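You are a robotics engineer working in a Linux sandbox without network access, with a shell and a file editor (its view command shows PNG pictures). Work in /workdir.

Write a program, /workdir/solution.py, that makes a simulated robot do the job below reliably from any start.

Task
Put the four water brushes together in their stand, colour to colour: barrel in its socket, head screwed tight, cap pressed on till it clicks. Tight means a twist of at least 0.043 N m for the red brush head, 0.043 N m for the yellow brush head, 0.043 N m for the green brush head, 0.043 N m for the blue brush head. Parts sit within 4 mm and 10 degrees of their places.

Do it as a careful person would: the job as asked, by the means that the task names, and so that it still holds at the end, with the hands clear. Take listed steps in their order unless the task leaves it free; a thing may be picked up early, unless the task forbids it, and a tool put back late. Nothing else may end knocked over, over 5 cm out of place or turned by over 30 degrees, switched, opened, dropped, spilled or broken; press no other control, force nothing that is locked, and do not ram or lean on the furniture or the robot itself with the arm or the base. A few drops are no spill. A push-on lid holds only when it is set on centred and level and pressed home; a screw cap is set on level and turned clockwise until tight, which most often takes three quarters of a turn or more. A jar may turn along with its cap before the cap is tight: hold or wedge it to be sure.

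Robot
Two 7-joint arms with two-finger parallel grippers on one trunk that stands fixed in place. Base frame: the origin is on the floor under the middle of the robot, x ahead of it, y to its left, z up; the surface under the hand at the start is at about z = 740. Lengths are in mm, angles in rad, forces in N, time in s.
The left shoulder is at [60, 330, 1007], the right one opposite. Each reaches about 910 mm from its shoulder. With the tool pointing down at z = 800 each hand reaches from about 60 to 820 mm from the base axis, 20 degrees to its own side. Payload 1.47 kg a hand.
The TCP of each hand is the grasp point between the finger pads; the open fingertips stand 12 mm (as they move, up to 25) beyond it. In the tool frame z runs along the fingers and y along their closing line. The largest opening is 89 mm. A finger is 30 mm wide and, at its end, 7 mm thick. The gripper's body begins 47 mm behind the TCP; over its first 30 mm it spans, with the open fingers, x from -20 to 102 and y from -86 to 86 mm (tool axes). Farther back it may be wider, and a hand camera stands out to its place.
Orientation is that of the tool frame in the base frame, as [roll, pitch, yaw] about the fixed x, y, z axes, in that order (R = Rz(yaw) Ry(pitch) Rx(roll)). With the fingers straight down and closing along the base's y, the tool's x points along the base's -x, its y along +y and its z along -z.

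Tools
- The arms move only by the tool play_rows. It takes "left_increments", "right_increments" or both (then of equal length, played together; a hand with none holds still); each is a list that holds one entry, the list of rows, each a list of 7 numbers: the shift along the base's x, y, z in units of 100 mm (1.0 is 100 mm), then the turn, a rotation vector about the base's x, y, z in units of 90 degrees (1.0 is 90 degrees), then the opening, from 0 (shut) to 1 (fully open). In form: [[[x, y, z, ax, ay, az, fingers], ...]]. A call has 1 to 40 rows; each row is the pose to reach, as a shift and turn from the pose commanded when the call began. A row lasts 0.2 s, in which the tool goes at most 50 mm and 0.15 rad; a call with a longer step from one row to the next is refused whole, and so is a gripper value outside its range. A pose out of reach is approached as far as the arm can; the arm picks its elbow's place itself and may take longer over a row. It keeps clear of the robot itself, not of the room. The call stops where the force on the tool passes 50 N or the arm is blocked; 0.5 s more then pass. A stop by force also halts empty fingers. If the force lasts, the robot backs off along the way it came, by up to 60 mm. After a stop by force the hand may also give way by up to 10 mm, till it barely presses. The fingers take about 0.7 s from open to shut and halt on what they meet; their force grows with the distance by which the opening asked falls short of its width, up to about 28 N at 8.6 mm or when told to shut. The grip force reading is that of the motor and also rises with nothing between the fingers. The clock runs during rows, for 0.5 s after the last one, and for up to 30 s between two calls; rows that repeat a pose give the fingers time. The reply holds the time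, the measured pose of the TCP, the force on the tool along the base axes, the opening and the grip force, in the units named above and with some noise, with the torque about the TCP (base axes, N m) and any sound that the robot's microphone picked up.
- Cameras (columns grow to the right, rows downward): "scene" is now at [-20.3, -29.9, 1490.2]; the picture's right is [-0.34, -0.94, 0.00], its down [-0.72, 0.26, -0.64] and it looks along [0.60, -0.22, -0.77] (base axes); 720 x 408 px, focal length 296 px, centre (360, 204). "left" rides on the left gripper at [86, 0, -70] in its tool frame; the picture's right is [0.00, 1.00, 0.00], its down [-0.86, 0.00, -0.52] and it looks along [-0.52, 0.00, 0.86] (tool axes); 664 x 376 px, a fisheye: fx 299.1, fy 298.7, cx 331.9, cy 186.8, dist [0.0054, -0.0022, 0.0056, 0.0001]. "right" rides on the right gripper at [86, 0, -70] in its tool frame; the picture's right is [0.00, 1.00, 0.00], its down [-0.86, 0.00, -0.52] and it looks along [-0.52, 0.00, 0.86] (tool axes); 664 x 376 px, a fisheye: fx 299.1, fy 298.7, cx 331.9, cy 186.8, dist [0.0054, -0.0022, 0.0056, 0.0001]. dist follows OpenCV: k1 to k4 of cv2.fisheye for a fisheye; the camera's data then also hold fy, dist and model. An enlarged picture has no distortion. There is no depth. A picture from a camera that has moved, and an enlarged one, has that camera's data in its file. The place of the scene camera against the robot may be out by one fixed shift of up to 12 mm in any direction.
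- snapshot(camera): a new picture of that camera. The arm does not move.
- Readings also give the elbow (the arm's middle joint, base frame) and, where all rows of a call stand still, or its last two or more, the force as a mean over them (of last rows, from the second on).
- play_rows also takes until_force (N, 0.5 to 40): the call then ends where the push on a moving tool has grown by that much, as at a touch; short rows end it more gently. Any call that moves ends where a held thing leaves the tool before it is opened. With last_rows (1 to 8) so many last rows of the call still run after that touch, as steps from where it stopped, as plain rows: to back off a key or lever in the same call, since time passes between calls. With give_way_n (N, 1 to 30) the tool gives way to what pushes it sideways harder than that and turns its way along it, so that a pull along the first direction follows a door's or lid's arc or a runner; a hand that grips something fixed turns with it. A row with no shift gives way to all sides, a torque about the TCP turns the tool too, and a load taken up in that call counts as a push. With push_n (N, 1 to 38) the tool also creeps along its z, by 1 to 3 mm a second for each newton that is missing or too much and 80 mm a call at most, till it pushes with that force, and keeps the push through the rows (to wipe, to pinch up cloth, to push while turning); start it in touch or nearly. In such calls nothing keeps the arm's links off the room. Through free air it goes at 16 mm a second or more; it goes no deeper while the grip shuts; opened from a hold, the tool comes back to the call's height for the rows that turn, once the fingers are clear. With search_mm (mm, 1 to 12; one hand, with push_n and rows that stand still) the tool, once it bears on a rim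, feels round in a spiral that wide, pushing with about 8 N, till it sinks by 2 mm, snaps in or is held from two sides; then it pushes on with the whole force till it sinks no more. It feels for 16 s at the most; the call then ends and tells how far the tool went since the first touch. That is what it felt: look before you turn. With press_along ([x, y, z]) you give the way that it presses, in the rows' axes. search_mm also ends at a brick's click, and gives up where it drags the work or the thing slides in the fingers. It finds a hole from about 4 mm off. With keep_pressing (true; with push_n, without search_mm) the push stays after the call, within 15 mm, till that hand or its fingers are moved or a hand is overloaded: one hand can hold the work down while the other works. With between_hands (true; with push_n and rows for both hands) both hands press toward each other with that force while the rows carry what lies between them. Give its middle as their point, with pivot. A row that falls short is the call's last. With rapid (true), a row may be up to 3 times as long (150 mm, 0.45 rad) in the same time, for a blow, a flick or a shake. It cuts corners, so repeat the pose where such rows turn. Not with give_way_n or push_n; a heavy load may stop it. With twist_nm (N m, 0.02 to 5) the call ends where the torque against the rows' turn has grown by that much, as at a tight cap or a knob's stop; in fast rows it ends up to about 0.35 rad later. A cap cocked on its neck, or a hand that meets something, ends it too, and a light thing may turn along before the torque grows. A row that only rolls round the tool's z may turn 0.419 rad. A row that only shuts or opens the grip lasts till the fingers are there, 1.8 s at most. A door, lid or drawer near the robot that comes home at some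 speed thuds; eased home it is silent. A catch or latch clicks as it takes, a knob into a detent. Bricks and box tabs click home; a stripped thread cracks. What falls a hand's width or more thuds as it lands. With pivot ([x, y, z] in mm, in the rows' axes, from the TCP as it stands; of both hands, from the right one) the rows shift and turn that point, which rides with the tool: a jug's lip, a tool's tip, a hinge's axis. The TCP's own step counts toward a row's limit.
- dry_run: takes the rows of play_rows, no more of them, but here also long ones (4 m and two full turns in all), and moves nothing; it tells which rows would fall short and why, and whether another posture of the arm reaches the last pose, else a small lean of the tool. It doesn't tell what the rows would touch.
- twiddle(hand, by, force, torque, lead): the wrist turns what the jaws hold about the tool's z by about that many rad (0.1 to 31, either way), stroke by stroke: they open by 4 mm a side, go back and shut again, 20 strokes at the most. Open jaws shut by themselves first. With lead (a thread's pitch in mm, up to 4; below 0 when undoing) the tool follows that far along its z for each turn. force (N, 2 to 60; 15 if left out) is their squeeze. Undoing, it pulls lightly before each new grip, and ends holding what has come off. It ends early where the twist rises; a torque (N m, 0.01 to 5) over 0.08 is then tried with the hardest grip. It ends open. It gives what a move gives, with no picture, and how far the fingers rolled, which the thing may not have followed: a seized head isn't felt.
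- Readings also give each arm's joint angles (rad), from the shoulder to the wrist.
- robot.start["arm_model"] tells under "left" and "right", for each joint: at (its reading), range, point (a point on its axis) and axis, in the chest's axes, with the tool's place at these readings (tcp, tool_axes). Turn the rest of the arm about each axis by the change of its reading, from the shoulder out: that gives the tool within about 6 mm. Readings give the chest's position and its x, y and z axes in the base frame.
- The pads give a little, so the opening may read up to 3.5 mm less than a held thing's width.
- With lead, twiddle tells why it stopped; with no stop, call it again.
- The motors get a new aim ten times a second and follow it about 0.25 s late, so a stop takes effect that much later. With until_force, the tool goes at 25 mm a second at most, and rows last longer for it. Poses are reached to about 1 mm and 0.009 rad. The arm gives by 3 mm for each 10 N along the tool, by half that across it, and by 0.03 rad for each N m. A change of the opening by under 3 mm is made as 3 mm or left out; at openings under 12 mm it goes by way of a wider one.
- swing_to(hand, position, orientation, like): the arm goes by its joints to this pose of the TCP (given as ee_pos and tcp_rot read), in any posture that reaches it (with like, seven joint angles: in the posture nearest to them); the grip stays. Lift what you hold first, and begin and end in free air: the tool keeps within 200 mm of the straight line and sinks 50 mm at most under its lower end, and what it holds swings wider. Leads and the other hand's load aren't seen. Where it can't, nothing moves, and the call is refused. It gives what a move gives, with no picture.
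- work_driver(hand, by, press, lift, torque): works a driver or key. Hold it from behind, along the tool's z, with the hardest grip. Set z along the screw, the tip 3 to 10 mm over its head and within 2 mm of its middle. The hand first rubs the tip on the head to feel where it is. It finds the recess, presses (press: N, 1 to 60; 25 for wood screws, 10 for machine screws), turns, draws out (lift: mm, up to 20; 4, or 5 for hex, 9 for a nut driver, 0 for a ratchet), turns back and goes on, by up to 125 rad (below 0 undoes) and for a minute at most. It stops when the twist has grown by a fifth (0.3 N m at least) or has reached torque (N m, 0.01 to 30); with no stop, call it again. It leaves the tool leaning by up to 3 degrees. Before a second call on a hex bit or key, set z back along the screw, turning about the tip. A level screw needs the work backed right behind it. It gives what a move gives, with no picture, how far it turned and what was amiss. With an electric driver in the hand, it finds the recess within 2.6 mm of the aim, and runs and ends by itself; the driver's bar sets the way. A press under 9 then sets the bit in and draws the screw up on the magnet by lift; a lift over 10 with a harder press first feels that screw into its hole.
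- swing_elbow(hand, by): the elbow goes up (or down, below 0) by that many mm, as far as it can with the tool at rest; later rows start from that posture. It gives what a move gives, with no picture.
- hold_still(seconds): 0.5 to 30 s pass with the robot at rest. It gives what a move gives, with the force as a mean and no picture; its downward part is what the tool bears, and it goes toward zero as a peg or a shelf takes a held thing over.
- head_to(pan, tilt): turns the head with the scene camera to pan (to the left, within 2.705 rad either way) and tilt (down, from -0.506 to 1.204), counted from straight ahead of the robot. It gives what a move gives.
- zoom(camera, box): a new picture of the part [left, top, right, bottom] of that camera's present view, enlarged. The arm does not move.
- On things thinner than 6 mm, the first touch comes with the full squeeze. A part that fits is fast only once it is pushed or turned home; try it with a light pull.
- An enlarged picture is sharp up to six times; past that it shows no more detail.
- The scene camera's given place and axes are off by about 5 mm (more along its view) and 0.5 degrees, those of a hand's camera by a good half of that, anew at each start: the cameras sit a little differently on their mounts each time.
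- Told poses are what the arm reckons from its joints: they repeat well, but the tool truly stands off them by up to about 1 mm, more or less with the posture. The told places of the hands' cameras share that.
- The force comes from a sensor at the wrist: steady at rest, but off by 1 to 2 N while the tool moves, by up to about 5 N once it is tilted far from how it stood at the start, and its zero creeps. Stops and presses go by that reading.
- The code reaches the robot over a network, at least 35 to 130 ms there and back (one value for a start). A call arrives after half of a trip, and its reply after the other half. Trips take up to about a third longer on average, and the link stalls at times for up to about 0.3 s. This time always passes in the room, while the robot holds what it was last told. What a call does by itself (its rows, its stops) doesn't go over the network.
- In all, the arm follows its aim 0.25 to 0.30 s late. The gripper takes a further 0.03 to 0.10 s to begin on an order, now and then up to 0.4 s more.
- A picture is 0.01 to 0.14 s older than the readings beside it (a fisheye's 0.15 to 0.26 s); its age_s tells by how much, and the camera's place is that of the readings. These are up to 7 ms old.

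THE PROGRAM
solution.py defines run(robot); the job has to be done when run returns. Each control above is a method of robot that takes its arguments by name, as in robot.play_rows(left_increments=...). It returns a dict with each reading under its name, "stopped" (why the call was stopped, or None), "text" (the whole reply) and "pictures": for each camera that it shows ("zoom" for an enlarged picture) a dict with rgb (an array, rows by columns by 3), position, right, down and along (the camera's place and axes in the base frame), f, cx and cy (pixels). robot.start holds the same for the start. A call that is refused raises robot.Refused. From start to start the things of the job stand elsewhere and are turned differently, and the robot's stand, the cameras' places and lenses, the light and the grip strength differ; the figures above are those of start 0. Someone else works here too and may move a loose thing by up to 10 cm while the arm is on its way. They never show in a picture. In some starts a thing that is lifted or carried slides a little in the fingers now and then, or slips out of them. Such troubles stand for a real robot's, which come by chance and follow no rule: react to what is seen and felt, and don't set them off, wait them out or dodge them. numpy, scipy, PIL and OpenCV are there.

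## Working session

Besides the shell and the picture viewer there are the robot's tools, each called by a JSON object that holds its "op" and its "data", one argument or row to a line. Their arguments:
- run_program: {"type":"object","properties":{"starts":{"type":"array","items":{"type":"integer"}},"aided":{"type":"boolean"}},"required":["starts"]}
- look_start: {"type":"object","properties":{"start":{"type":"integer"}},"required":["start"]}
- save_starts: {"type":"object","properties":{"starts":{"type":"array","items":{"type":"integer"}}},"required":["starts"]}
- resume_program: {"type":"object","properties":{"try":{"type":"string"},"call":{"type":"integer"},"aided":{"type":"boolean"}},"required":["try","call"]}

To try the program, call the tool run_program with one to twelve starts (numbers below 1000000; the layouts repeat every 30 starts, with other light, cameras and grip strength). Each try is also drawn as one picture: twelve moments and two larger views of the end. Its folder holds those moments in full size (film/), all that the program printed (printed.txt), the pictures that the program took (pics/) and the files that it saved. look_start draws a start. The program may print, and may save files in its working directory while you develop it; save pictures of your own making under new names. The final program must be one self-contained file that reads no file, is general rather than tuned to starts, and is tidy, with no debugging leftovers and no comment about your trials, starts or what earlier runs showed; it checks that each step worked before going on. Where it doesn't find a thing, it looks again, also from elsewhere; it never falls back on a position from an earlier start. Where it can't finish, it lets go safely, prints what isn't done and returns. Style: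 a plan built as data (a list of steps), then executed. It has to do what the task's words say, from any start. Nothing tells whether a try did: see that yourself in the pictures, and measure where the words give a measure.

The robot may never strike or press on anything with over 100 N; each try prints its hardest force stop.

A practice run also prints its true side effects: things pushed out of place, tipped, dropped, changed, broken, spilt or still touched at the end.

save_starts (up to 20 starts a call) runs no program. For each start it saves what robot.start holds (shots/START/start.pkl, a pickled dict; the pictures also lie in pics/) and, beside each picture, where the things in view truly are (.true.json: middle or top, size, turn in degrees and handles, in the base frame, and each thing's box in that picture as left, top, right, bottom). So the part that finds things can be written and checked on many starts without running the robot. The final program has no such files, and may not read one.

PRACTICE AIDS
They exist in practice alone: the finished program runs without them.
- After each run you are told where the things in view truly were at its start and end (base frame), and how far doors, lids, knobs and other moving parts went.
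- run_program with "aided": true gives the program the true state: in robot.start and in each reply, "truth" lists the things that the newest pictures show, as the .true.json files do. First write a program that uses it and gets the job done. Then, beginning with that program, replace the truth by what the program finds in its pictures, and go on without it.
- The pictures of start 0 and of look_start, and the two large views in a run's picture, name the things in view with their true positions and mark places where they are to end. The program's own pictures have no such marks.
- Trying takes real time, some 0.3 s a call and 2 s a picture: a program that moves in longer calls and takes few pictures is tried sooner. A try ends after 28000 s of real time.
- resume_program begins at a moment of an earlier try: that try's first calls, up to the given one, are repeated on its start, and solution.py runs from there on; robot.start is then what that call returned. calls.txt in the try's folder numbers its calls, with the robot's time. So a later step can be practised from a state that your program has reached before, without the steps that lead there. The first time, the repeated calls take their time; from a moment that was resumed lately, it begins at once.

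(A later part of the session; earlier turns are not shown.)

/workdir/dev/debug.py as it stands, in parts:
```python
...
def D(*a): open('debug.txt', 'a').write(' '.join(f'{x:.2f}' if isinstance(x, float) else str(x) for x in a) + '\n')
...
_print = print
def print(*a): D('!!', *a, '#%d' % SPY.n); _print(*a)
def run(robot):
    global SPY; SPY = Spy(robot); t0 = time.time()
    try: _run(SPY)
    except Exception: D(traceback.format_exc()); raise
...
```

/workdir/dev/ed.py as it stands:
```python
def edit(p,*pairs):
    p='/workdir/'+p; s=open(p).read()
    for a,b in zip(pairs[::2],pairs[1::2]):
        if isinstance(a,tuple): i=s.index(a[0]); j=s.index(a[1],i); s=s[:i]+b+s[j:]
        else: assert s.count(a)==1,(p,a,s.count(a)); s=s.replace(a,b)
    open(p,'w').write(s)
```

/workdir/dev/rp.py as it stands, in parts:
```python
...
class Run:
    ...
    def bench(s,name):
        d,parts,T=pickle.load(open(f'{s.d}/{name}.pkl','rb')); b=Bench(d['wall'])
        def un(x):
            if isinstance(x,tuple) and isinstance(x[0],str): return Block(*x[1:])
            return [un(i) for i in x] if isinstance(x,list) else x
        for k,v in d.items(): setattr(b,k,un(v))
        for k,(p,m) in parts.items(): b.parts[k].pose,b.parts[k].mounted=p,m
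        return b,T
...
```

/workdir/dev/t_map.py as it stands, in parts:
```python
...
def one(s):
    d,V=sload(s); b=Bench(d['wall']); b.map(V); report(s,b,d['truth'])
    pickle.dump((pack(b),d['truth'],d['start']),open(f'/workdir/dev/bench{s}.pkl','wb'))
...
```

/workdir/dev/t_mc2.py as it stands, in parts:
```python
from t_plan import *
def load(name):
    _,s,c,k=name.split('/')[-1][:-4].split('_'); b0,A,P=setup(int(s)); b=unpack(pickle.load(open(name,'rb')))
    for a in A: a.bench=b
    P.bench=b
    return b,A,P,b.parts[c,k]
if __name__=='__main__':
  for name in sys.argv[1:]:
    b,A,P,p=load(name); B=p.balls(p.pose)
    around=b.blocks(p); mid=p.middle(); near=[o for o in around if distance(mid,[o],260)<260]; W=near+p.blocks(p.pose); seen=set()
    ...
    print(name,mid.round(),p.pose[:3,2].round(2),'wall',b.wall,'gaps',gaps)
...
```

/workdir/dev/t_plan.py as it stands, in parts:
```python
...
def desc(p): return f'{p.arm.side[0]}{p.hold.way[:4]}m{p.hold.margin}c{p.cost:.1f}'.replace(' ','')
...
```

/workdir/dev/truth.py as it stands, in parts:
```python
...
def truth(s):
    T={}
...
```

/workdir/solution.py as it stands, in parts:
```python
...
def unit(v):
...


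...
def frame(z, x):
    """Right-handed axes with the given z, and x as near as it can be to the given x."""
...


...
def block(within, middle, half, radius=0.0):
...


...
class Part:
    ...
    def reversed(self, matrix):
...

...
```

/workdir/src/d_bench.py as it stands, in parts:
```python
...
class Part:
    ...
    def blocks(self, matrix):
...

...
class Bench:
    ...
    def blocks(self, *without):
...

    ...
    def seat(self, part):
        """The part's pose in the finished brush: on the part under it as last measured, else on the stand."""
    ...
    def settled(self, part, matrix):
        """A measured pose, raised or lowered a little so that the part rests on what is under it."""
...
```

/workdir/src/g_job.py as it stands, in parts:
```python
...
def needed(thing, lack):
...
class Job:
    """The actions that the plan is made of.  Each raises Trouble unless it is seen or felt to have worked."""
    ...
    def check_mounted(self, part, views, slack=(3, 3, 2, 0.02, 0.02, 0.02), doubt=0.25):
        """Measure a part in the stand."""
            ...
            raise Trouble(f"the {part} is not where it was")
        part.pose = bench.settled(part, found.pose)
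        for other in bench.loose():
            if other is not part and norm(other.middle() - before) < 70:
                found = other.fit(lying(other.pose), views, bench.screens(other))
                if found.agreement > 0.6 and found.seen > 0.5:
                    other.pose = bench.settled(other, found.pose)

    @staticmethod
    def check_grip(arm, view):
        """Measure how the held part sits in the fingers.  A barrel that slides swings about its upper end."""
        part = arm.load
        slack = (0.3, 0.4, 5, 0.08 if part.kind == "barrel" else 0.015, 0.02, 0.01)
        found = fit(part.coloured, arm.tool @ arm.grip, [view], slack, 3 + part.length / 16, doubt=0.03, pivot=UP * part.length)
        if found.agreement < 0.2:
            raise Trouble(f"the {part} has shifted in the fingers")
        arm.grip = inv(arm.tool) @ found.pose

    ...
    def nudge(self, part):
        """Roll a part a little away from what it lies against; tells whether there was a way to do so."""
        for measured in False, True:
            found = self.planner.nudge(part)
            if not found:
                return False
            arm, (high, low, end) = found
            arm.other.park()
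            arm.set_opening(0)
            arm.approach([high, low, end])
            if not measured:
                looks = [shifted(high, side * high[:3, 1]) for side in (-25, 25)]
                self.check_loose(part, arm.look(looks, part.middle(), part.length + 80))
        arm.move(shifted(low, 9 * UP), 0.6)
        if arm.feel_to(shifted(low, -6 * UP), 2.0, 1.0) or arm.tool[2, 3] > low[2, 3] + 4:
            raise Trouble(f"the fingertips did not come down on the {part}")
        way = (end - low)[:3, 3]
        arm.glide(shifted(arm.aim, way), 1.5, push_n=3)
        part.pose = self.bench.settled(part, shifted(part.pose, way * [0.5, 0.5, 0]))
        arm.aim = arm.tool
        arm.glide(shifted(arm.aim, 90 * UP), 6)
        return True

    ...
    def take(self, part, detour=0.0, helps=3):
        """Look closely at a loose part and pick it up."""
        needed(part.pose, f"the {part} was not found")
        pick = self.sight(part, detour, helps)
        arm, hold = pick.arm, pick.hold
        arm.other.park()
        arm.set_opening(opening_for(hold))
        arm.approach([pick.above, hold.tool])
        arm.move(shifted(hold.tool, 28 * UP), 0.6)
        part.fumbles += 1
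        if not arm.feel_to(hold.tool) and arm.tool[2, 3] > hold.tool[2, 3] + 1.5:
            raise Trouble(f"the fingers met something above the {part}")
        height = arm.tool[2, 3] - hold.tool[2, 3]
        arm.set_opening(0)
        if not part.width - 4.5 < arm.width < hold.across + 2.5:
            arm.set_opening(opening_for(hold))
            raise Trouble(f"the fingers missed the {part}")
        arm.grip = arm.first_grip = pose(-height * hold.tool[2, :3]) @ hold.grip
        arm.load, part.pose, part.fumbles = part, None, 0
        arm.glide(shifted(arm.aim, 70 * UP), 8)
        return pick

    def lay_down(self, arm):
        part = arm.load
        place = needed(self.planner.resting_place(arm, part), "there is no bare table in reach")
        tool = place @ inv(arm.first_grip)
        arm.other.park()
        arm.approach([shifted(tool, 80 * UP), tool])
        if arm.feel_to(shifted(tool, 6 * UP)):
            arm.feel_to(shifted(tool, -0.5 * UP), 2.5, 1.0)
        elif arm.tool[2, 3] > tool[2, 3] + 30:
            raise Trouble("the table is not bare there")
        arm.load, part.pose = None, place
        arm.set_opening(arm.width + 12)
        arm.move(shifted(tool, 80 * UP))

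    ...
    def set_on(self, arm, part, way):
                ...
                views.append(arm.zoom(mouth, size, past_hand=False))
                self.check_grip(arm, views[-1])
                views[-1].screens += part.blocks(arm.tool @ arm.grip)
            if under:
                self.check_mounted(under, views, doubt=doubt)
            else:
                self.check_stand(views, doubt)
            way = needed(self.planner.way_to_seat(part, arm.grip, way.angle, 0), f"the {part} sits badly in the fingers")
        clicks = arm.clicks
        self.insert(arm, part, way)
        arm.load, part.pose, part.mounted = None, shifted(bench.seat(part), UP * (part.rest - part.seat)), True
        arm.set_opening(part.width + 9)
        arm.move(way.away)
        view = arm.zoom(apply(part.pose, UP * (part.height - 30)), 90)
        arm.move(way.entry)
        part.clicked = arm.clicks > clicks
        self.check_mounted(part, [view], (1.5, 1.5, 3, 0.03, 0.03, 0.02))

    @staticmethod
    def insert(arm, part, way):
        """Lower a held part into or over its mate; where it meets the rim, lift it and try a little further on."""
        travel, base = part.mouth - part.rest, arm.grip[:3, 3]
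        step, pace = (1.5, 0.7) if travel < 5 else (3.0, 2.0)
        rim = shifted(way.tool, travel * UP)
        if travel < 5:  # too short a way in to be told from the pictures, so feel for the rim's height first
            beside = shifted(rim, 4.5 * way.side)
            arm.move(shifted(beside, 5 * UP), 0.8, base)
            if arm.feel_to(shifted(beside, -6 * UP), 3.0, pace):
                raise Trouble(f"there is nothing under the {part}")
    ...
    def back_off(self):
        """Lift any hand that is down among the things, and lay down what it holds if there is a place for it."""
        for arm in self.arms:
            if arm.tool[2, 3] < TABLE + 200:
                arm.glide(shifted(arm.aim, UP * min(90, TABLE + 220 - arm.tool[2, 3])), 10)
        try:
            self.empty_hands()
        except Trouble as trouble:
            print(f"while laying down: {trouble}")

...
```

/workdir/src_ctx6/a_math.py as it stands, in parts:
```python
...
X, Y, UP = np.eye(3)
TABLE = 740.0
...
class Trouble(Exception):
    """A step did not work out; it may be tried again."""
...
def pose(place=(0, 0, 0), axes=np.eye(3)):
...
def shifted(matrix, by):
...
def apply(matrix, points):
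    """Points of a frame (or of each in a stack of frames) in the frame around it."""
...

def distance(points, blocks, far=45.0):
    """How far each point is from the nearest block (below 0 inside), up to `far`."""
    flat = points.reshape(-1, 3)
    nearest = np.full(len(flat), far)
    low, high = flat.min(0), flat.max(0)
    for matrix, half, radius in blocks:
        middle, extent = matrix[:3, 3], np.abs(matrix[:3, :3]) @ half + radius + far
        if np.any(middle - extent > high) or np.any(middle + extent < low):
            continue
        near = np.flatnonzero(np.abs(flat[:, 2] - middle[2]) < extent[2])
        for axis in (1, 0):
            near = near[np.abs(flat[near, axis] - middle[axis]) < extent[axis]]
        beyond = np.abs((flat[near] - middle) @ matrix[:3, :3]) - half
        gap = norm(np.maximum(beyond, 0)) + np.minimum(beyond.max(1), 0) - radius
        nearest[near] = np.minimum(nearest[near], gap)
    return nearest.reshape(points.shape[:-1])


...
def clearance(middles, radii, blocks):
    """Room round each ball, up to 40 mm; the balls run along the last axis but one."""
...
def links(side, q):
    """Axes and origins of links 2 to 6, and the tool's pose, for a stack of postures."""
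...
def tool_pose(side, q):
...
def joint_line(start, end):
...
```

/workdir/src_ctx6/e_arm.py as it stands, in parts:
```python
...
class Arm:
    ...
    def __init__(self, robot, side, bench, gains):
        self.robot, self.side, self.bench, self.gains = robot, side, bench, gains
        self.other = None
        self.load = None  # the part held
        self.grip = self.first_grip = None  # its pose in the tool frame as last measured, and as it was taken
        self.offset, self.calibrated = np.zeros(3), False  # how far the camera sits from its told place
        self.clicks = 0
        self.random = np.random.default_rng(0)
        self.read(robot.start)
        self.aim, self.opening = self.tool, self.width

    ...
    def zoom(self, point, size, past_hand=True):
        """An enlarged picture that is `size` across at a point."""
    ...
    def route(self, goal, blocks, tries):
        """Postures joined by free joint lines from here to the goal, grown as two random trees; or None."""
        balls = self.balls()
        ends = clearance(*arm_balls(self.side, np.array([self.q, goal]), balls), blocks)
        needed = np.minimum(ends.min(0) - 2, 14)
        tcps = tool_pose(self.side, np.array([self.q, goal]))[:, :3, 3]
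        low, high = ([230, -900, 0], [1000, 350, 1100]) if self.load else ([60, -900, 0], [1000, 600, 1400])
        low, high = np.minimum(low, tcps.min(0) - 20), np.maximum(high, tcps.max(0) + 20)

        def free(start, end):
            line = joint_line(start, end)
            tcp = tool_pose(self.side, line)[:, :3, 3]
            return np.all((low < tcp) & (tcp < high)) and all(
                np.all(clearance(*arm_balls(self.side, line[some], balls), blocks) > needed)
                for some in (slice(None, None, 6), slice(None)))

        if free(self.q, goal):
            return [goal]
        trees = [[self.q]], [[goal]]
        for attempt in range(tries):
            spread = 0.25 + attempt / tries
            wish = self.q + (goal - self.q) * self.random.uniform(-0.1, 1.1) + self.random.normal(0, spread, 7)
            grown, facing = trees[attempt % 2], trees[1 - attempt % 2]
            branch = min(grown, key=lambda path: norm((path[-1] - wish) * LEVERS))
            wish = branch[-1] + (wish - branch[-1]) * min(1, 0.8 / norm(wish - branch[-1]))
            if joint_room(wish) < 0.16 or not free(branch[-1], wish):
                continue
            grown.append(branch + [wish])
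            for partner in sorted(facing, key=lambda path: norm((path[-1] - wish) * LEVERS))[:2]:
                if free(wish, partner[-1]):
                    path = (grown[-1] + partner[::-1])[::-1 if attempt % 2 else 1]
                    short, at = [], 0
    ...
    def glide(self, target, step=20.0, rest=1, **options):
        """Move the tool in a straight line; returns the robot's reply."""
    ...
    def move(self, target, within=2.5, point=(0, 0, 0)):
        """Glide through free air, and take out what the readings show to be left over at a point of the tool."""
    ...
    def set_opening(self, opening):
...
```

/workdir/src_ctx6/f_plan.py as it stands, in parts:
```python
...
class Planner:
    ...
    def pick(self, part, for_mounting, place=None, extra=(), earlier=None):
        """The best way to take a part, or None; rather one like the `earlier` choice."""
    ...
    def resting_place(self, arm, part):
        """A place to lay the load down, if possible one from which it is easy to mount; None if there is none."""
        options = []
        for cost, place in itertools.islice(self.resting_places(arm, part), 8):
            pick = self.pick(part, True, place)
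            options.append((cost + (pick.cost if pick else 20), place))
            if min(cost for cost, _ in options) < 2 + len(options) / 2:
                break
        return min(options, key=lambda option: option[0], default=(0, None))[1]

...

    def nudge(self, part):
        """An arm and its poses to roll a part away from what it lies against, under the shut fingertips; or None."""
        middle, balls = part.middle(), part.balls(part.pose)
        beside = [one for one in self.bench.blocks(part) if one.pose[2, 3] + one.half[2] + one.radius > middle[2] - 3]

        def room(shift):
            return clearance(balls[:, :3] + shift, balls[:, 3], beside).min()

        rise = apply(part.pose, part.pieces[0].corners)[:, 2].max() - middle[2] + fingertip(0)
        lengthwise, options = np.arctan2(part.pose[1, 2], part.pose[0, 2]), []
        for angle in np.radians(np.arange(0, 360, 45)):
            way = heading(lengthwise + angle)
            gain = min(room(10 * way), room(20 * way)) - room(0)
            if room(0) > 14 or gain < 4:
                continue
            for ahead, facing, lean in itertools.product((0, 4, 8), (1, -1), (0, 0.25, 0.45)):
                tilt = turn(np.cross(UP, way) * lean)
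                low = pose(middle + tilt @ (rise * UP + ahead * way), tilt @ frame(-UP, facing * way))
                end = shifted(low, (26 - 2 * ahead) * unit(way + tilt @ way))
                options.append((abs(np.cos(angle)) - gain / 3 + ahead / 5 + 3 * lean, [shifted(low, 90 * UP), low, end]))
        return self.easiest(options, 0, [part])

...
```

```bash
cd /workdir; cp -r src src_ctx7; cat dev/ed.py; python3 - <<'E'
import sys; sys.path.insert(0,'dev')
from ed import edit
edit('src/e_arm.py',
'''        tcps = tool_pose(self.side, np.array([self.q, goal]))[:, :3, 3]
        low, high = ([230, -900, 0], [1000, 350, 1100]) if self.load else ([60, -900, 0], [1000, 600, 1400])
        low, high = np.minimum(low, tcps.min(0) - 20), np.maximum(high, tcps.max(0) + 20)

        def free(start, end):
            line = joint_line(start, end)
            tcp = tool_pose(self.side, line)[:, :3, 3]
            return np.all((low < tcp) & (tcp < high)) and all(
''','''
        def spread(q):
            """The TCP's place and the elbow's x."""
            _, origins, tool = links(self.side, np.array(q))
            return np.column_stack([tool[:, :3, 3], origins[1][:, 0]])

        low = np.minimum([230 if self.load else 60, -900, 0, -120], spread([self.q, goal]).min(0) - 15)
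        high = np.maximum([1000, 350, 1100, 500] if self.load else [1000, 600, 1400, 500], spread([self.q, goal]).max(0) + 20)

        def free(start, end):
            line = joint_line(start, end)
            return np.all((low < spread(line)) & (spread(line) < high)) and all(
''',
'''            spread = 0.25 + attempt / tries
            wish = self.q + (goal - self.q) * self.random.uniform(-0.1, 1.1) + self.random.normal(0, spread, 7)
''','''            wish = self.q + (goal - self.q) * self.random.uniform(-0.1, 1.1)
            wish += self.random.normal(0, 0.25 + attempt / tries, 7)
''')
edit('src/f_plan.py',
'''    def nudge(self, part):
        """An arm and its poses to roll a part away from what it lies against, under the shut fingertips; or None."""
        middle, balls = part.middle(), part.balls(part.pose)
        beside = [one for one in self.bench.blocks(part) if one.pose[2, 3] + one.half[2] + one.radius > middle[2] - 3]

        def room(shift):
            return clearance(balls[:, :3] + shift, balls[:, 3], beside).min()
''','''    def nudge(self, part, berth):
        """An arm and its poses to draw a part away from what it lies against, under the shut fingertips; or None.

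        Walls and cards count as standing nearer by `berth`.
        """
        middle, balls = part.middle(), part.balls(part.pose)
        beside = [one for one in self.bench.blocks(part) if top(one) > middle[2] - 3]
        grown = [one._replace(radius=one.radius + berth * (top(one) > TABLE + 200)) for one in beside]

        def room(shift, blocks=grown):
            return clearance(balls[:, :3] + shift, balls[:, 3], blocks).min()
''',
'''            if room(0) > 14 or gain < 4:''','''            if room(0) > 14 or gain < 4 or room(20 * way, beside) < min(room(0, beside), 0):''')
edit('src/a_math.py','''def distance(points, blocks, far=45.0):''','''def top(one):
    return one.pose[2, 3] + np.abs(one.pose[2, :3]) @ one.half + one.radius


def distance(points, blocks, far=45.0):''')
E
grep -n "\btop\b" src/*.py | cut -c1-140; cat dev/lib.py | head -20
cat > dev/t_mc3.py <<'E'
from t_mc2 import *
for name in sys.argv[1:]:
    b,A,P,p=load(name); out=[]
    for i in range(4):
        k=P.pick(p,False)
        if k and k.hold.risk<4: out.append('PICK '+desc(k)); break
        n=P.nudge(p,0) or P.nudge(p,55)
        if not n: out.append(f'no nudge {k and desc(k)}'); break
        w=(n[1][2]-n[1][1])[:3,3]; out.append(f'{n[0].side[0]} {w[:2].round()} lean {np.arccos(-n[1][1][2,2]):.2f}')
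        p.pose=b.settled(p,shifted(p.pose,w*[1,1,0]*(1 if p.kind=='barrel' else .5)))
    print(name,out,flush=True)
E
cd dev; python3 t_mc3.py mc_*.pkl
```

```text
def edit(p,*pairs):
    p='/workdir/'+p; s=open(p).read()
    for a,b in zip(pairs[::2],pairs[1::2]):
        if isinstance(a,tuple): i=s.index(a[0]); j=s.index(a[1],i); s=s[:i]+b+s[j:]
        else: assert s.count(a)==1,(p,a,s.count(a)); s=s.replace(a,b)
    open(p,'w').write(s)
src/a_math.py:113:def top(one):
src/d_bench.py:136:        self.stand = None  # the pose of the middle of its top
src/d_bench.py:229:                top = levelled(best_fit(fits).pose, BOARD_TOP)
src/d_bench.py:230:                self.boards += [block(top, -10 * UP, [*half, 10])] + [block(top, *fitting) for fitting in fittings]
src/f_plan.py:194:            options.sort(key=lambda option: option[0] + option[1][0, 2])  # best with its top toward the robot
src/f_plan.py:222:        beside = [one for one in self.bench.blocks(part) if top(one) > middle[2] - 3]
src/f_plan.py:223:        grown = [one._replace(radius=one.radius + berth * (top(one) > TABLE + 200)) for one in beside]
import glob,sys,time
sys.path.insert(0,'/workdir/dev')
exec(''.join(open(f).read() for f in sorted(glob.glob('/workdir/src/*.py'))))
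from data import *
from mont import mont
np.set_printoptions(precision=2,suppress=True,linewidth=170)
def draw(view,pieces,M,im=None,col=(0,255,255)):
    im=np.ascontiguousarray(view.rgb[...,::-1]).copy() if im is None else im
    for p in pieces:
        pts,_=outline(apply(M,p.corners),view.eye,100)
        for x,y in view.pixels(pts): cv2.circle(im,(int(round(x*4)),int(round(y*4))),3,col,-1,cv2.LINE_AA,2)
    return im
def gains_of(d): return {h:colour_gains(View(d['start'][h])) for h in('left','right')}
mc_10_green_barrel.pkl ['r [-6.  8.] lean 0.25', 'no nudge None']
mc_10_red_head.pkl ['r [-13. -22.] lean 0.00', 'r [ 22. -13.] lean 0.00', 'r [-13. -22.] lean 0.00', 'r [13. 22.] lean 0.00']
mc_12_yellow_head.pkl ['r [-19.  18.] lean 0.25', 'no nudge r(45,1,-14,-45)m0.7c11.5']
mc_15_green_barrel.pkl ['r [13. 13.] lean 0.25', 'r [-13. -13.] lean 0.00', 'r [13. 13.] lean 0.25', 'r [-7. -7.] lean 0.00']
mc_16_blue_cap.pkl ['r [-24. -10.] lean 0.25', 'PICK r(25,0,0,0)m4.5c0.7']
mc_16_green_barrel.pkl ['r [3. 9.] lean 0.25', 'PICK r(45,0,0,12)m2c6.7']
mc_19_yellow_head.pkl ['no nudge r(25,1,0,0)m0.7c4.5']
mc_22_blue_head.pkl ['no nudge None']
mc_22_red_head.pkl ['r [-19.  18.] lean 0.00', 'r [26.  0.] lean 0.00', 'PICK r(45,0,0,0)m4.5c0.8']
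mc_22_yellow_head.pkl ['r [22. 14.] lean 0.00', 'PICK r(25,1,0,0)m4.5c0.6']
mc_25_yellow_cap.pkl ['r [ 24. -10.] lean 0.25', 'PICK r(25,0,0,0)m4.5c0.1']
mc_3_green_barrel.pkl ['no nudge r(0,1,0,0)m0.7c5.8']
mc_4_green_barrel.pkl ['no nudge None']
mc_7_green_barrel.pkl ['r [ 4. 25.] lean 0.25', 'PICK r(45,1,0,0)m2c5.5']
mc_8_yellow_cap.pkl ['l [-2. 26.] lean 0.25', 'PICK l(45,90)m4.5c2.6']
```

```bash
cd /workdir; python3 - <<'E'
import sys; sys.path.insert(0,'dev')
from ed import edit
edit('src/a_math.py','def top(one):','def summit(one):')
edit('src/f_plan.py',('    def nudge(self, part, berth):','        def room(shift, blocks'),'''    def nudge(self, part):
        """An arm and its poses to draw a part away from what it lies against, under the shut fingertips; or None."""
        middle, balls = part.middle(), part.balls(part.pose)
        beside = [one for one in self.bench.blocks(part) if summit(one) > middle[2] - 3]
        grown = [one._replace(radius=one.radius + 55 * (summit(one) > TABLE + 200)) for one in beside]  # walls and cards

''','(1, -1), (0, 0.25, 0.45)):','(1, -1), (0, 0.25, 0.45, 0.6)):')
E
sed -i 's/n=P.nudge(p,0) or P.nudge(p,55)/n=P.nudge(p)/' dev/t_mc3.py; cd dev; python3 t_mc3.py mc_*.pkl; grep -h NUDGE ../runs/03[5-8]_*/debug.txt | cut -c1-120 | head -20
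```

```text
mc_10_green_barrel.pkl ['r [-6.  8.] lean 0.25', 'no nudge None']
mc_10_red_head.pkl ['r [-13. -22.] lean 0.00', 'no nudge r(25,1,-14,-45)m4.5c6.5']
mc_12_yellow_head.pkl ['r [-19.  18.] lean 0.25', 'no nudge r(45,1,-14,-45)m0.7c11.5']
mc_15_green_barrel.pkl ['r [13. 13.] lean 0.25', 'no nudge r(25,0,0,12)m2c7.0']
mc_16_blue_cap.pkl ['r [-24. -10.] lean 0.25', 'PICK r(25,0,0,0)m4.5c0.7']
mc_16_green_barrel.pkl ['r [3. 9.] lean 0.25', 'PICK r(45,0,0,12)m2c6.7']
mc_19_yellow_head.pkl ['no nudge r(25,1,0,0)m0.7c4.5']
mc_22_blue_head.pkl ['no nudge None']
mc_22_red_head.pkl ['r [-19.  18.] lean 0.00', 'no nudge r(25,0,-14,45)m4.5c6.2']
mc_22_yellow_head.pkl ['r [-14.  22.] lean 0.00', 'no nudge r(25,1,14,45)m4.5c6.5']
mc_25_yellow_cap.pkl ['r [ 24. -10.] lean 0.25', 'PICK r(25,0,0,0)m4.5c0.1']
mc_3_green_barrel.pkl ['no nudge r(0,1,0,0)m0.7c5.8']
mc_4_green_barrel.pkl ['no nudge None']
mc_7_green_barrel.pkl ['r [ 4. 25.] lean 0.25', 'PICK r(45,1,0,0)m2c5.5']
mc_8_yellow_cap.pkl ['l [-2. 26.] lean 0.25', 'PICK l(45,90)m4.5c2.6']
  NUDGE red head True [-12.4   0.9   0.3] #172 err [ 0.5 -1.9 -1.5] tilt 102/93
  NUDGE green head False [0. 0. 0.] #720 err [0.3 0.7 1. ] tilt 100/103
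  NUDGE green head False [0. 0. 0.] #728 err [-0.  -0.3  0.4] tilt 103/103
  NUDGE blue cap False [0. 0. 0.] #894 err [ 0.7 -0.1 -5.7] tilt 91/90
  NUDGE blue head False [0. 0. 0.] #462 err [-1.   0.9 -0.5] tilt 102/103
  NUDGE red cap True [ 6.   8.1 -0.6] #1182 err [-2.  -8.7 -0.5] tilt 90/90
  NUDGE red head True [-12.1  -3.3   0. ] #233 err [-0.4  0.7 -1.4] tilt 102/93
  NUDGE blue head True [-13.1  -3.1   0.5] #438 err [-1.6 -0.6 -1.2] tilt 101/94
  NUDGE red head False [0. 0. 0.] #161 err [1.8 0.8 0.3] tilt 93/93
  NUDGE red head False [0. 0. 0.] #186 err [ 1.3  0.8 -1.1] tilt 100/93
  NUDGE red head False [0. 0. 0.] #211 err [ 1.6 -1.3 -5. ] tilt 92/93
  NUDGE red head False [0. 0. 0.] #648 err [ 0.4 -1.2 -5.6] tilt 92/93
  NUDGE red head False [0. 0. 0.] #670 err [ 1.1  0.8 -5.6] tilt 92/93
  NUDGE red head False [0. 0. 0.] #692 err [ 1.3  1.3 -7.1] tilt 97/93
  NUDGE red head False [0. 0. 0.] #714 err [ 1.3  0.7 -6.2] tilt 100/93
  NUDGE red head False [0. 0. 0.] #734 err [-0.   0.3 -0.8] tilt 99/93
  NUDGE red head False [0. 0. 0.] #743 err [-1.   0.4  1.1] tilt 89/93
  NUDGE red head False [0. 0. 0.] #765 err [ 2.5  0.6 -4.3] tilt 85/93
  NUDGE red head False [0. 0. 0.] #400 err [-4.2  0.3  2. ] tilt 87/93
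  NUDGE red head False [0. 0. 0.] #407 err [-2.4 -0.3  0.4] tilt 93/93
```

```bash
cd /workdir; python3 - <<'E'
import sys; sys.path.insert(0,'dev')
from ed import edit
edit('src/f_plan.py',('    def nudge(self, part):','        def room(shift, blocks'),'''    def nudge(self, part, berth):
        """An arm and its poses to draw a part away from what it lies against, under the shut fingertips; or None."""
        middle, balls = part.middle(), part.balls(part.pose)
        beside = [one for one in self.bench.blocks(part) if summit(one) > middle[2] - 3]
        grown = [one._replace(radius=one.radius + berth * (summit(one) > TABLE + 200)) for one in beside]  # the tall ones

''')
edit('src/g_job.py',
'"""Roll a part a little away from what it lies against;','"""Roll or slide a part a little away from what it lies against;',
'found = self.planner.nudge(part)','found = self.planner.nudge(part, 0) or self.planner.nudge(part, 55)',
'''        part.pose = self.bench.settled(part, shifted(part.pose, way * [0.5, 0.5, 0]))
''','''        share = 1.0 if part.kind == "barrel" else 0.5  # the round ones roll
        part.pose = self.bench.settled(part, shifted(part.pose, way * [share, share, 0]))
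''',
('        clicks = arm.clicks\n        self.insert(arm, part, way)','    @staticmethod\n    def insert'),
'''        clicks = arm.clicks
        self.insert(arm, part, way)
        inserted = arm.aim
        arm.load, part.pose, part.mounted = None, shifted(bench.seat(part), UP * (part.rest - part.seat)), True
        arm.set_opening(part.width + 9)
        arm.move(way.away)
        view = arm.zoom(apply(part.pose, UP * (part.height - 30)), 90)
        try:
            self.check_mounted(part, [view], (1.5, 1.5, 3, 0.03, 0.03, 0.02))
            if not under and part.pose[2, 3] > TABLE + part.rest + 3.5:  # stuck, or standing on its neck
                arm.move(inserted, 0.8)
                arm.set_opening(0)
                arm.load, part.pose, part.mounted = part, None, False
                arm.glide(shifted(arm.aim, 50 * UP), 5)
                raise Trouble(f"the {part} does not sit down in its socket")
        finally:
            arm.move(way.entry)
        part.clicked = arm.clicks > clicks

''')
E
sed -i 's/n=P.nudge(p)/n=P.nudge(p,0) or P.nudge(p,55)/' dev/t_mc3.py dev/t_plan.py; grep -n "nudge" dev/*.py | cut -c1-120
```

```text
dev/debug.py:84:wrap(Job, 'nudge', lambda p: p.middle(), lambda m, r, p: D('  NUDGE', p, r, p.middle() - m, '#%d' % SPY.
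dev/t_mc.py:14:            out.append(None if k and k.hold.risk<4 else f'{p} at {at[:2].round()} {k and desc(k)} nudge {
dev/t_mc3.py:7:        n=P.nudge(p,0) or P.nudge(p,55)
dev/t_mc3.py:8:        if not n: out.append(f'no nudge {k and desc(k)}'); break
dev/t_plan.py:26:                    n=P.nudge(p,0) or P.nudge(p,55); out.append(f'{p}: nudge {bool(n)} ({k and desc(k)}
```

```bash
cd /workdir; python3 - <<'E'
import sys; sys.path.insert(0,'dev')
from ed import edit
edit('src/g_job.py',
('        view = arm.zoom(apply(part.pose, UP * (part.height - 30)), 90)','    @staticmethod\n    def insert'),
'''        part.clicked = arm.clicks > clicks
        view = arm.zoom(apply(part.pose, UP * (part.height - 30)), 90)
        self.check_mounted(part, [view], (1.5, 1.5, 3, 0.03, 0.03, 0.02))
        if not under and part.pose[2, 3] > TABLE + part.rest + 3.5:  # stuck, or standing on its neck: take it again
            arm.move(inserted, 0.8)
            arm.set_opening(0)
            arm.load, part.pose, part.mounted = part, None, False
            raise Trouble(f"the {part} does not sit down in its socket")
        arm.move(way.entry)

''')
E
grep -h -A1 "^  insert" runs/03[5-8]_*/debug.txt | grep "mounted .* barrel" | awk '{for(i=1;i<=NF;i++) if($i=="z") print $(i+1)}' | sort -n | awk '{a[NR]=$1} END{print NR,a[1],a[int(NR*.05)],a[int(NR/2)],a[int(NR*.95)],a[NR-4],a[NR-3],a[NR-2],a[NR-1],a[NR]}'
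```

```text
132 744.33 745.35 746.73 748.10 748.21 748.62 749.94 753.12 753.40
```

```bash
cd /workdir; python3 - <<'E'
import sys; sys.path.insert(0,'dev')
from ed import edit
edit('src/g_job.py',
'''            except Trouble as trouble:
                print(f"{step.name}: {trouble}")''','''            except Exception as trouble:  # a refused call or a useless picture is a setback like any other
                print(f"{step.name}: {trouble}")''',
'''        arm.load, part.pose, part.fumbles = part, None, 0
''','''        arm.load, arm.source, part.pose, part.fumbles = part, part.pose, None, 0
''',
'''needed(self.planner.resting_place(arm, part), "there is no bare table in reach")''','self.planner.resting_place(arm, part)')
edit('src/f_plan.py','''if possible one from which it is easy to mount; None if there is none."""''','''if possible one from which it is easy to mount; at worst where it came from."""''',
'default=(0, None))[1]','default=(0, arm.source))[1]')
edit('src/e_arm.py','''        self.load = None  # the part held
''','''        self.load = self.source = None  # the part held, and the pose that it was taken from
''')
edit('dev/debug.py',"def print(*a): D('!!', *a, '#%d' % SPY.n); _print(*a)","""def print(*a):
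    import sys
    D('!!', *a, '#%d' % SPY.n); _print(*a)
    if sys.exc_info()[0] not in (None, Trouble): D('!! CRASH', traceback.format_exc())""")
E
cat > dev/exp1.py <<'E'

_plan = make_plan
def make_plan(parts): return [s for s in _plan(parts) if not s.part or s.part.kind == 'barrel']
_cl = Job.check_loose; _ld = Job.lay_down; ST = dict(flip=1, wall=2)
def cl(self, part, views):
    _cl(self, part, views)
    if ST['flip'] and part.colour == 'red' and part.kind == 'barrel':
        t = SPY.truth['red brush barrel']; part.pose = part.reversed(part.pose); D('  FLIPPED')
def ld(self, arm):
    part = arm.load; _ld(self, arm)
    if self.setbacks['stand the red barrel']: ST['flip'] = 0
    if part.kind == 'barrel' and ST['wall'] and not ST['flip'] and self.mapped:
        ST['wall'] -= 1; m = part.middle(); side = unit(np.cross(part.pose[:3, 2], UP)); side *= np.sign(side @ (m - [0, 0, 740]))
        self.bench.clutter = self.bench.clutter + [block(pose(m + side * 45, frame(UP, side)), 0 * UP, [5, 120, 260])]; D('  FAKE WALL', m, side)
Job.check_loose, Job.lay_down = cl, ld
E
cat src/*.py dev/debug.py dev/exp1.py > solution.py; python3 -c "import solution"
```

```text
(no output)
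```

{"op": "run_program", "data": {
  "starts": [8,21],
  "aided": true
}}

```text
start 8: the program ran to its end; ended at 974 s after 604 calls; force stops 0; side effects: none; picture: runs/039_start8/film.png
truly, at the start (base frame, mm): brush stand middle [571.0, -172.0, 760.0], turned 0.0 degrees; red brush barrel middle [647.0, -414.0, 764.0], turned -90.0 degrees; yellow brush barrel middle [647.0, -310.0, 764.0], turned -90.0 degrees; green brush barrel middle [647.0, -466.0, 764.0], turned -90.0 degrees; blue brush barrel middle [647.0, -362.0, 764.0], turned -90.0 degrees; red brush head middle [840.0, -417.0, 748.0], turned 170.0 degrees; red brush cap middle [732.0, -419.0, 752.0], turned 179.0 degrees; yellow brush head middle [552.0, -257.0, 746.0], turned -140.0 degrees; yellow brush cap middle [560.0, -104.0, 748.0], turned 63.0 degrees; green brush head middle [638.0, -91.0, 748.0], turned -110.0 degrees; green brush cap middle [549.0, -336.0, 747.0], turned -158.0 degrees; blue brush head middle [628.0, -1.0, 746.0], turned 65.0 degrees; blue brush cap middle [733.0, -496.0, 748.0], turned -88.0 degrees; stamp frame middle [655.0, 223.0, 774.0], turned -90.0 degrees; thumb nut middle [780.0, 202.0, 756.0], turned 90.0 degrees
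truly, at the end (base frame, mm): brush stand middle [571.0, -172.0, 760.0], turned 0.0 degrees; red brush barrel middle [487.0, -166.0, 799.0], turned 0.0 degrees; yellow brush barrel middle [542.0, -166.0, 799.0], turned -180.0 degrees; green brush barrel middle [599.0, -166.0, 799.0], turned -180.0 degrees; blue brush barrel middle [655.0, -165.0, 799.0], turned 0.0 degrees; red brush head middle [840.0, -417.0, 748.0], turned 170.0 degrees; red brush cap middle [732.0, -419.0, 752.0], turned 179.0 degrees; yellow brush head middle [552.0, -257.0, 746.0], turned -140.0 degrees; yellow brush cap middle [560.0, -104.0, 748.0], turned 63.0 degrees; green brush head middle [638.0, -91.0, 748.0], turned -110.0 degrees; green brush cap middle [549.0, -336.0, 747.0], turned -158.0 degrees; blue brush head middle [628.0, -1.0, 746.0], turned 65.0 degrees; blue brush cap middle [733.0, -496.0, 748.0], turned -88.0 degrees
stand the red barrel: the red barrel would not go on
stand the yellow barrel: no free way for the right arm
stand the yellow barrel: the yellow barrel would not go on
stand the green barrel: no free way for the right arm
stand the blue barrel: the blue barrel slipped out of the fingers
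All four brushes are assembled.

start 21: the program ran to its end; ended at 778 s after 423 calls; force stops 0; side effects: none; picture: runs/039_start21/film.png
truly, at the start (base frame, mm): brush stand middle [622.0, 42.0, 760.0], turned -94.0 degrees; red brush barrel middle [597.0, -313.0, 764.0], turned -90.0 degrees; yellow brush barrel middle [597.0, -209.0, 764.0], turned -90.0 degrees; green brush barrel middle [597.0, -365.0, 764.0], turned -90.0 degrees; blue brush barrel middle [597.0, -261.0, 764.0], turned -90.0 degrees; red brush cap middle [682.0, 157.0, 747.0], turned -29.0 degrees; yellow brush head middle [504.0, 32.0, 746.0], turned -121.0 degrees; yellow brush cap middle [697.0, -385.0, 747.0], turned -11.0 degrees; green brush head middle [638.0, -129.0, 748.0], turned 31.0 degrees; green brush cap middle [498.0, -254.0, 747.0], turned -55.0 degrees; blue brush head middle [448.0, -6.0, 746.0], turned 161.0 degrees; blue brush cap middle [801.0, -358.0, 748.0], turned 160.0 degrees; barrel board middle [595.0, -287.0, 748.0], turned -90.0 degrees; stamp frame middle [605.0, 323.0, 774.0], turned -90.0 degrees; thumb nut middle [730.0, 303.0, 756.0], turned 90.0 degrees; peg board middle [732.0, -77.0, 749.0], turned -89.0 degrees
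truly, at the end (base frame, mm): brush stand middle [622.0, 42.0, 760.0], turned -94.0 degrees; red brush barrel middle [633.0, 125.0, 799.0], turned -94.0 degrees; yellow brush barrel middle [630.0, 70.0, 799.0], turned -93.0 degrees; green brush barrel middle [626.0, 14.0, 799.0], turned -94.0 degrees; blue brush barrel middle [623.0, -42.0, 799.0], turned -93.0 degrees; red brush head middle [734.0, -119.0, 755.0], turned -28.0 degrees; yellow brush head middle [504.0, 32.0, 746.0], turned -121.0 degrees; yellow brush cap middle [697.0, -385.0, 747.0], turned -11.0 degrees; green brush head middle [638.0, -129.0, 748.0], turned 31.0 degrees; green brush cap middle [498.0, -254.0, 747.0], turned -55.0 degrees; blue brush head middle [448.0, -6.0, 746.0], turned 161.0 degrees; blue brush cap middle [801.0, -358.0, 748.0], turned 160.0 degrees
stand the red barrel: the red barrel does not sit down in its socket
stand the red barrel: the fingers missed the red barrel
stand the yellow barrel: no free way for the right arm
stand the green barrel: no free way for the right arm
stand the green barrel: the green barrel is not where it was
All four brushes are assembled.
```

```bash
cd /workdir; for s in 8 21; do echo == $s; grep -v "stand ag\|grip ag\|missing\|REFUSED" runs/039_start$s/debug.txt | cut -c1-150 | head -75; done
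```

```text
== 8
make room round the stand #0 t 0.00
 survey #0
stand the red barrel #24 t 27.50
  pick red barrel right (0, 0, 0, 0, 0) m4.5 cost 0.4  cpu 0.29
  loose red barrel ag 0.92 rev 0.83 white 0.20 -0.40 moved [ 2.4 -0.6  0.1] err [-0.5 -0.   0.1] tilt 90/90
  FLIPPED
  pick red barrel right (0, 1, 0, 0, 0) m4.5 cost 0.8  cpu 0.27
  took True w 20.00 F [ 0.2  0.5 -0.3] off [-0.2  0.2 -0.4]
  lay down red barrel #37
  pick red barrel right (35, 0, 0, 0, 0) m4.5 cost 1.7 M cpu 0.67
  loose red barrel ag 0.87 rev 0.79 white 0.20 -0.38 moved [ 1.2 -0.8  0.3] err [-0.3 -0.9  0.2] tilt 90/90
  FLIPPED
  pick red barrel right (35, 0, 0, 0, 0) m4.5 cost 1.0 M cpu 0.28
  took True w 20.00 F [ 0.5  0.3 -0.3] off [ 0.1  0.3 -0.1]
  insert right angle 0 cost 0.00 back/side/up [12.6  0.1 33.3] F [ 0.1  0.3 -0.8] w 20.00
!! stand the red barrel: the red barrel would not go on #163
  lay down red barrel #164
 survey #170
  pick red barrel right (35, 0, 0, 0, 0) m4.5 cost 1.3 M cpu 0.79
  loose red barrel ag 0.88 rev 0.81 white 0.60 -0.13 moved [-1.5  0.2 -5.6] err [-1.7 -2.4  0. ] tilt 90/90
  pick red barrel right (35, 0, 0, 0, 1) m4.5 cost 1.9 M cpu 0.36
  took True w 20.00 F [-0.3  0.1  0.1] off [ 0.  -0.1  0. ]
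  insert right angle 0 cost 0.00 back/side/up [0.  0.1 1.2] F [ 0.3 -0.2  0. ] w 20.00
  mounted red barrel ag 0.99 seen 0.59 moved [-0.6  0.  -2.6] z 745.43 err [-0.3 -1.3 -2.1] tilt 0/0 
stand the yellow barrel #222 t 354.60
  pick yellow barrel right (25, 1, 0, 0, 0) m4.5 cost 0.4  cpu 0.28
  loose yellow barrel ag 0.89 rev 0.77 white 0.58 -0.40 moved [-0.5  1.1 -0.6] err [-0.8  1.7  0.1] tilt 90/90
  pick yellow barrel right (25, 1, 0, 0, 0) m4.5 cost 0.5  cpu 0.31
  took True w 20.00 F [0.5 0.1 0.2] off [-0.3 -0.3 -0.1]
  lay down yellow barrel #235
  FAKE WALL [400.  -20.  746.9] [-0. -1.  0.]
  pick yellow barrel None cpu 0.55
  ASIDE for yellow barrel False
  NUDGE yellow barrel None [0. 0. 0.] #242 err [-1.5 -1.  -0.1] tilt 90/90
!! stand the yellow barrel: no free way for the right arm #242
 survey #243
  pick yellow barrel left (35, 0, 0, 0, 0) m4.5 cost 2.3 M cpu 0.85
  loose yellow barrel ag 0.91 rev 0.83 white 0.60 -0.13 moved [-0.7  1.  -0.2] err [ 1.4 -1.6  0. ] tilt 90/90
  pick yellow barrel left (35, 0, 0, 0, 0) m4.5 cost 2.7 M cpu 0.66
  took True w 20.00 F [ 0.4 -0.6  0.6] off [-0.1  0.2  0.2]
  insert left angle 180 cost 0.00 back/side/up [12.1 -0.1 33.9] F [-0.5  0.3  0. ] w 20.00
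!! stand the yellow barrel: the yellow barrel would not go on #370
  lay down yellow barrel #371
 survey #376
  pick yellow barrel right (35, 0, 0, 0, 0) m4.5 cost 2.4 M cpu 0.65
  loose yellow barrel ag 0.93 rev 0.83 white 0.60 -0.13 moved [-3.2 -0.1 -0.2] err [-0.4 -1.6  0.2] tilt 90/90
  pick yellow barrel right (35, 0, 0, 0, 0) m4.5 cost 2.4 M cpu 0.44
  took True w 20.00 F [0.  0.6 0.1] off [ 0.3 -1.3  0.2]
  insert right angle 180 cost 0.00 back/side/up [-2.7  0.1  1.6] F [0.2 1.7 3.9] w 20.00
  mounted yellow barrel ag 0.99 seen 0.60 moved [-0.1 -0.3 -1.7] z 746.27 err [-0.7  0.1 -1.2] tilt 0/0 
stand the green barrel #438 t 688.30
  pick green barrel right (25, 1, 0, 0, 0) m4.5 cost 0.4  cpu 0.25
  loose green barrel ag 0.91 rev 0.80 white 0.60 -0.40 moved [-0.7 -1.1  0.1] err [-1.4  0.4  0.1] tilt 90/90
  pick green barrel right (25, 1, 0, 0, 0) m4.5 cost 0.4  cpu 0.26
  took True w 20.00 F [0.3 0.5 0.3] off [ 0.4 -0.1  0.1]
  lay down green barrel #450
  FAKE WALL [400.  -20.  746.9] [-0. -1.  0.]
  pick green barrel None cpu 0.54
  ASIDE for green barrel False
  NUDGE green barrel None [0. 0. 0.] #456 err [-1.5 -1.  -0.1] tilt 90/90
!! stand the green barrel: no free way for the right arm #456
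 survey #457
  pick green barrel left (45, 0, 0, 0, 0) m4.5 cost 1.7 M cpu 0.95
  loose green barrel ag 0.80 rev 0.72 white 0.60 0.00 moved [-1.2  0.8 -0.9] err [ 1.2 -1.   0. ] tilt 90/90
  pick green barrel left (45, 0, 0, 0, 2) m4.5 cost 2.9 M cpu 0.67
  took True w 20.00 F [-0.3 -0.7  0.2] off [-0.1 -0.1  0.4]
  insert left angle 180 cost 0.00 back/side/up [-1.3  0.2  2.3] F [ 0.6 -3.5  1.1] w 20.00
  mounted green barrel ag 0.98 seen 0.60 moved [ 0.7 -0.5 -0.5] z 747.47 err [-0.   1.4 -0. ] tilt 0/0 
stand the blue barrel #511 t 820.00
  pick blue barrel right (25, 1, 0, 0, 0) m4.5 cost 0.4  cpu 0.26
  loose blue barrel ag 0.94 rev 0.81 white 0.60 -0.40 moved [ 1.7  0.6 -0. ] err [-0.6  1.6 -0. ] tilt 90/90
  pick blue barrel right (25, 1, 0, 0, 0) m4.5 cost 0.4  cpu 0.28
  took True w 20.00 F [ 0.6  0.3 -0.2] off [-0.   0.3  0.8]
  lay down blue barrel #524
  pick blue barrel right (35, 0, 0, 0, 0) m4.5 cost 1.8 M cpu 0.70
== 21
make room round the stand #0 t 0.00
 survey #0
stand the red barrel #25 t 29.20
  pick red barrel right (0, 0, 0, 0, 0) m4.5 cost 0.4  cpu 0.40
  loose red barrel ag 0.93 rev 0.82 white 0.20 -0.40 moved [-4.2 -1.9  0.2] err [-3.  -0.9  0.3] tilt 91/90
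  FLIPPED
  pick red barrel right (0, 1, 0, 0, 0) m4.5 cost 0.7  cpu 0.54
  took True w 20.00 F [-0.5  0.1  0.1] off [0.1 0.1 0.2]
  lay down red barrel #39
  pick red barrel left (35, 0, 0, 0, 0) m4.5 cost 1.9 M cpu 0.51
  loose red barrel ag 0.95 rev 0.82 white 0.20 -0.36 moved [ 2.5 -0.5  0.3] err [-0.  -0.5  0.2] tilt 90/90
  FLIPPED
  pick red barrel left (35, 0, 0, 0, 0) m4.5 cost 1.3 M cpu 0.23
  took True w 20.00 F [-0.5  0.  -0.6] off [-0.3  0.3  0.1]
  insert left angle 0 cost 0.00 back/side/up [0.  0.7 7.7] F [-0.3  0.1  0.7] w 20.00
  mounted red barrel ag 0.94 seen 0.67 moved [-0.2 -0.5  6.7] z 754.70 err [-0.1  0.8  7.2] tilt 0/180 
!! stand the red barrel: the red barrel does not sit down in its socket #85
  lay down red barrel #86
 survey #92
  pick red barrel right (35, 0, 0, 0, 1) m4.5 cost 1.8 M cpu 0.64
  loose red barrel ag 0.93 rev 0.86 white 0.60 -0.13 moved [-3.9 -1.8 -0.9] err [-3.   1.1 -0. ] tilt 90/90
  pick red barrel right (35, 0, 0, 0, 0) m4.5 cost 2.6 M cpu 0.45
  took False w 32.00 F [-0.4 -0.2 -0.6] off [ 0.3 -0.2 -0.2]
!! stand the red barrel: the fingers missed the red barrel #129
 survey #130
  pick red barrel left (35, 0, 0, 0, 0) m4.5 cost 2.4 M cpu 0.61
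  loose red barrel ag 0.94 rev 0.83 white 0.60 -0.40 moved [-1.  -2.1 -0.3] err [-1.3  0.9  0.1] tilt 90/90
  pick red barrel left (45, 0, 0, 0, 2) m4.5 cost 3.8 M cpu 0.87
  took True w 20.00 F [ 0.7  0.5 -0.2] off [0.2 0.3 0.2]
  insert left angle 0 cost 0.00 back/side/up [-0.3 -0.4  1.1] F [-0.1 -0.5  0. ] w 20.00
  mounted red barrel ag 0.96 seen 0.61 moved [-0.3  0.  -0.4] z 747.62 err [0.4 1.1 0.1] tilt 0/0 
stand the yellow barrel #183 t 336.30
  pick yellow barrel right (25, 1, 0, 0, 0) m4.5 cost 0.5  cpu 0.42
  loose yellow barrel ag 0.91 rev 0.79 white 0.59 -0.40 moved [ 0.5 -1.  -0.1] err [ 0.2  1.  -0. ] tilt 90/90
  pick yellow barrel right (25, 1, 0, 0, 0) m4.5 cost 0.5  cpu 0.48
  took True w 20.00 F [ 0.1 -0.8 -1. ] off [-0.1  0.1 -0.2]
  lay down yellow barrel #199
  FAKE WALL [420.  -80.  746.9] [-0. -1.  0.]
  pick yellow barrel None cpu 0.83
  ASIDE for yellow barrel False
  NUDGE yellow barrel None [0. 0. 0.] #205 err [-1.5  1.  -0.1] tilt 90/90
!! stand the yellow barrel: no free way for the right arm #205
 survey #206
  pick yellow barrel left (35, 0, 0, 0, 0) m4.5 cost 1.7 M cpu 0.78
  loose yellow barrel ag 0.96 rev 0.84 white 0.60 -0.13 moved [-1.2 -1.6 -0.2] err [-0.1 -0.6  0.2] tilt 90/90
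  pick yellow barrel left (35, 0, 0, 0, 1) m4.5 cost 2.5 M cpu 0.52
  took True w 20.00 F [-0.6  0.1  0. ] off [-0.1  0.3 -0. ]
  insert left angle 0 cost 0.00 back/side/up [ 0.4 -0.5  0.6] F [ 2.2 -0.3  1.1] w 20.00
  mounted yellow barrel ag 0.99 seen 0.61 moved [ 0.2 -0.1 -0.4] z 747.60 err [-0.1  0.3  0.1] tilt 0/0 
stand the green barrel #264 t 490.10
  pick green barrel right (25, 1, 0, 0, 0) m4.5 cost 0.5  cpu 0.38
  loose green barrel ag 0.94 rev 0.81 white 0.60 -0.40 moved [-0.7 -0.1 -0.5] err [ 0.4  1.  -0. ] tilt 90/90
  pick green barrel right (25, 1, 0, 0, 0) m4.5 cost 0.5  cpu 0.39
  took True w 20.00 F [-0.7 -1.5 -0.6] off [-0.4 -0.4 -0. ]
  lay down green barrel #278
  FAKE WALL [420.  -80.  746.9] [-0. -1.  0.]
  pick green barrel None cpu 0.77
  ASIDE for green barrel False
  NUDGE green barrel None [0. 0. 0.] #284 err [-0.5  0.  -0.1] tilt 90/90
!! stand the green barrel: no free way for the right arm #284
 survey #285
  pick green barrel left (35, 0, 0, 0, 0) m4.5 cost 1.7 M cpu 0.52
  loose green barrel ag 0.01 rev 0.06 white -0.40 0.00 moved [0. 0. 0.] err [28.  23.9 36. ] tilt 39/90
  took False w 32.30 F [ 0.2  0.7 -0.3] off [35.4 19.8 86.8]
!! stand the green barrel: the green barrel is not where it was #313
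 survey #314
  pick green barrel left (35, 0, 0, 0, 1) m4.5 cost 3.4 M cpu 0.83
  loose green barrel ag 0.91 rev 0.82 white 0.60 -0.13 moved [-0.7 -1.9  0.1] err [ 1.3 -0.3  0.3] tilt 90/90
  pick green barrel left (35, 0, 0, 0, 0) m4.5 cost 1.9 M cpu 0.35
  took True w 20.00 F [ 0.3  0.4 -0.3] off [-0.2  0.1  0.1]
  insert left angle 0 cost 0.00 back/side/up [-0.2 -0.2  1.2] F [ 1.8 -0.6  0.5] w 20.00
  mounted green barrel ag 0.99 seen 0.61 moved [ 0.1 -0.5 -0.3] z 747.68 err [0.7 0.4 0.2] tilt 0/0 
stand the blue barrel #367 t 684.60
  pick blue barrel right (25, 1, 0, 0, 0) m4.5 cost 0.5  cpu 0.28
  loose blue barrel ag 0.95 rev 0.83 white 0.60 -0.40 moved [-0.1 -1.  -0.1] err [ 0.1  0.9 -0. ] tilt 90/90
```

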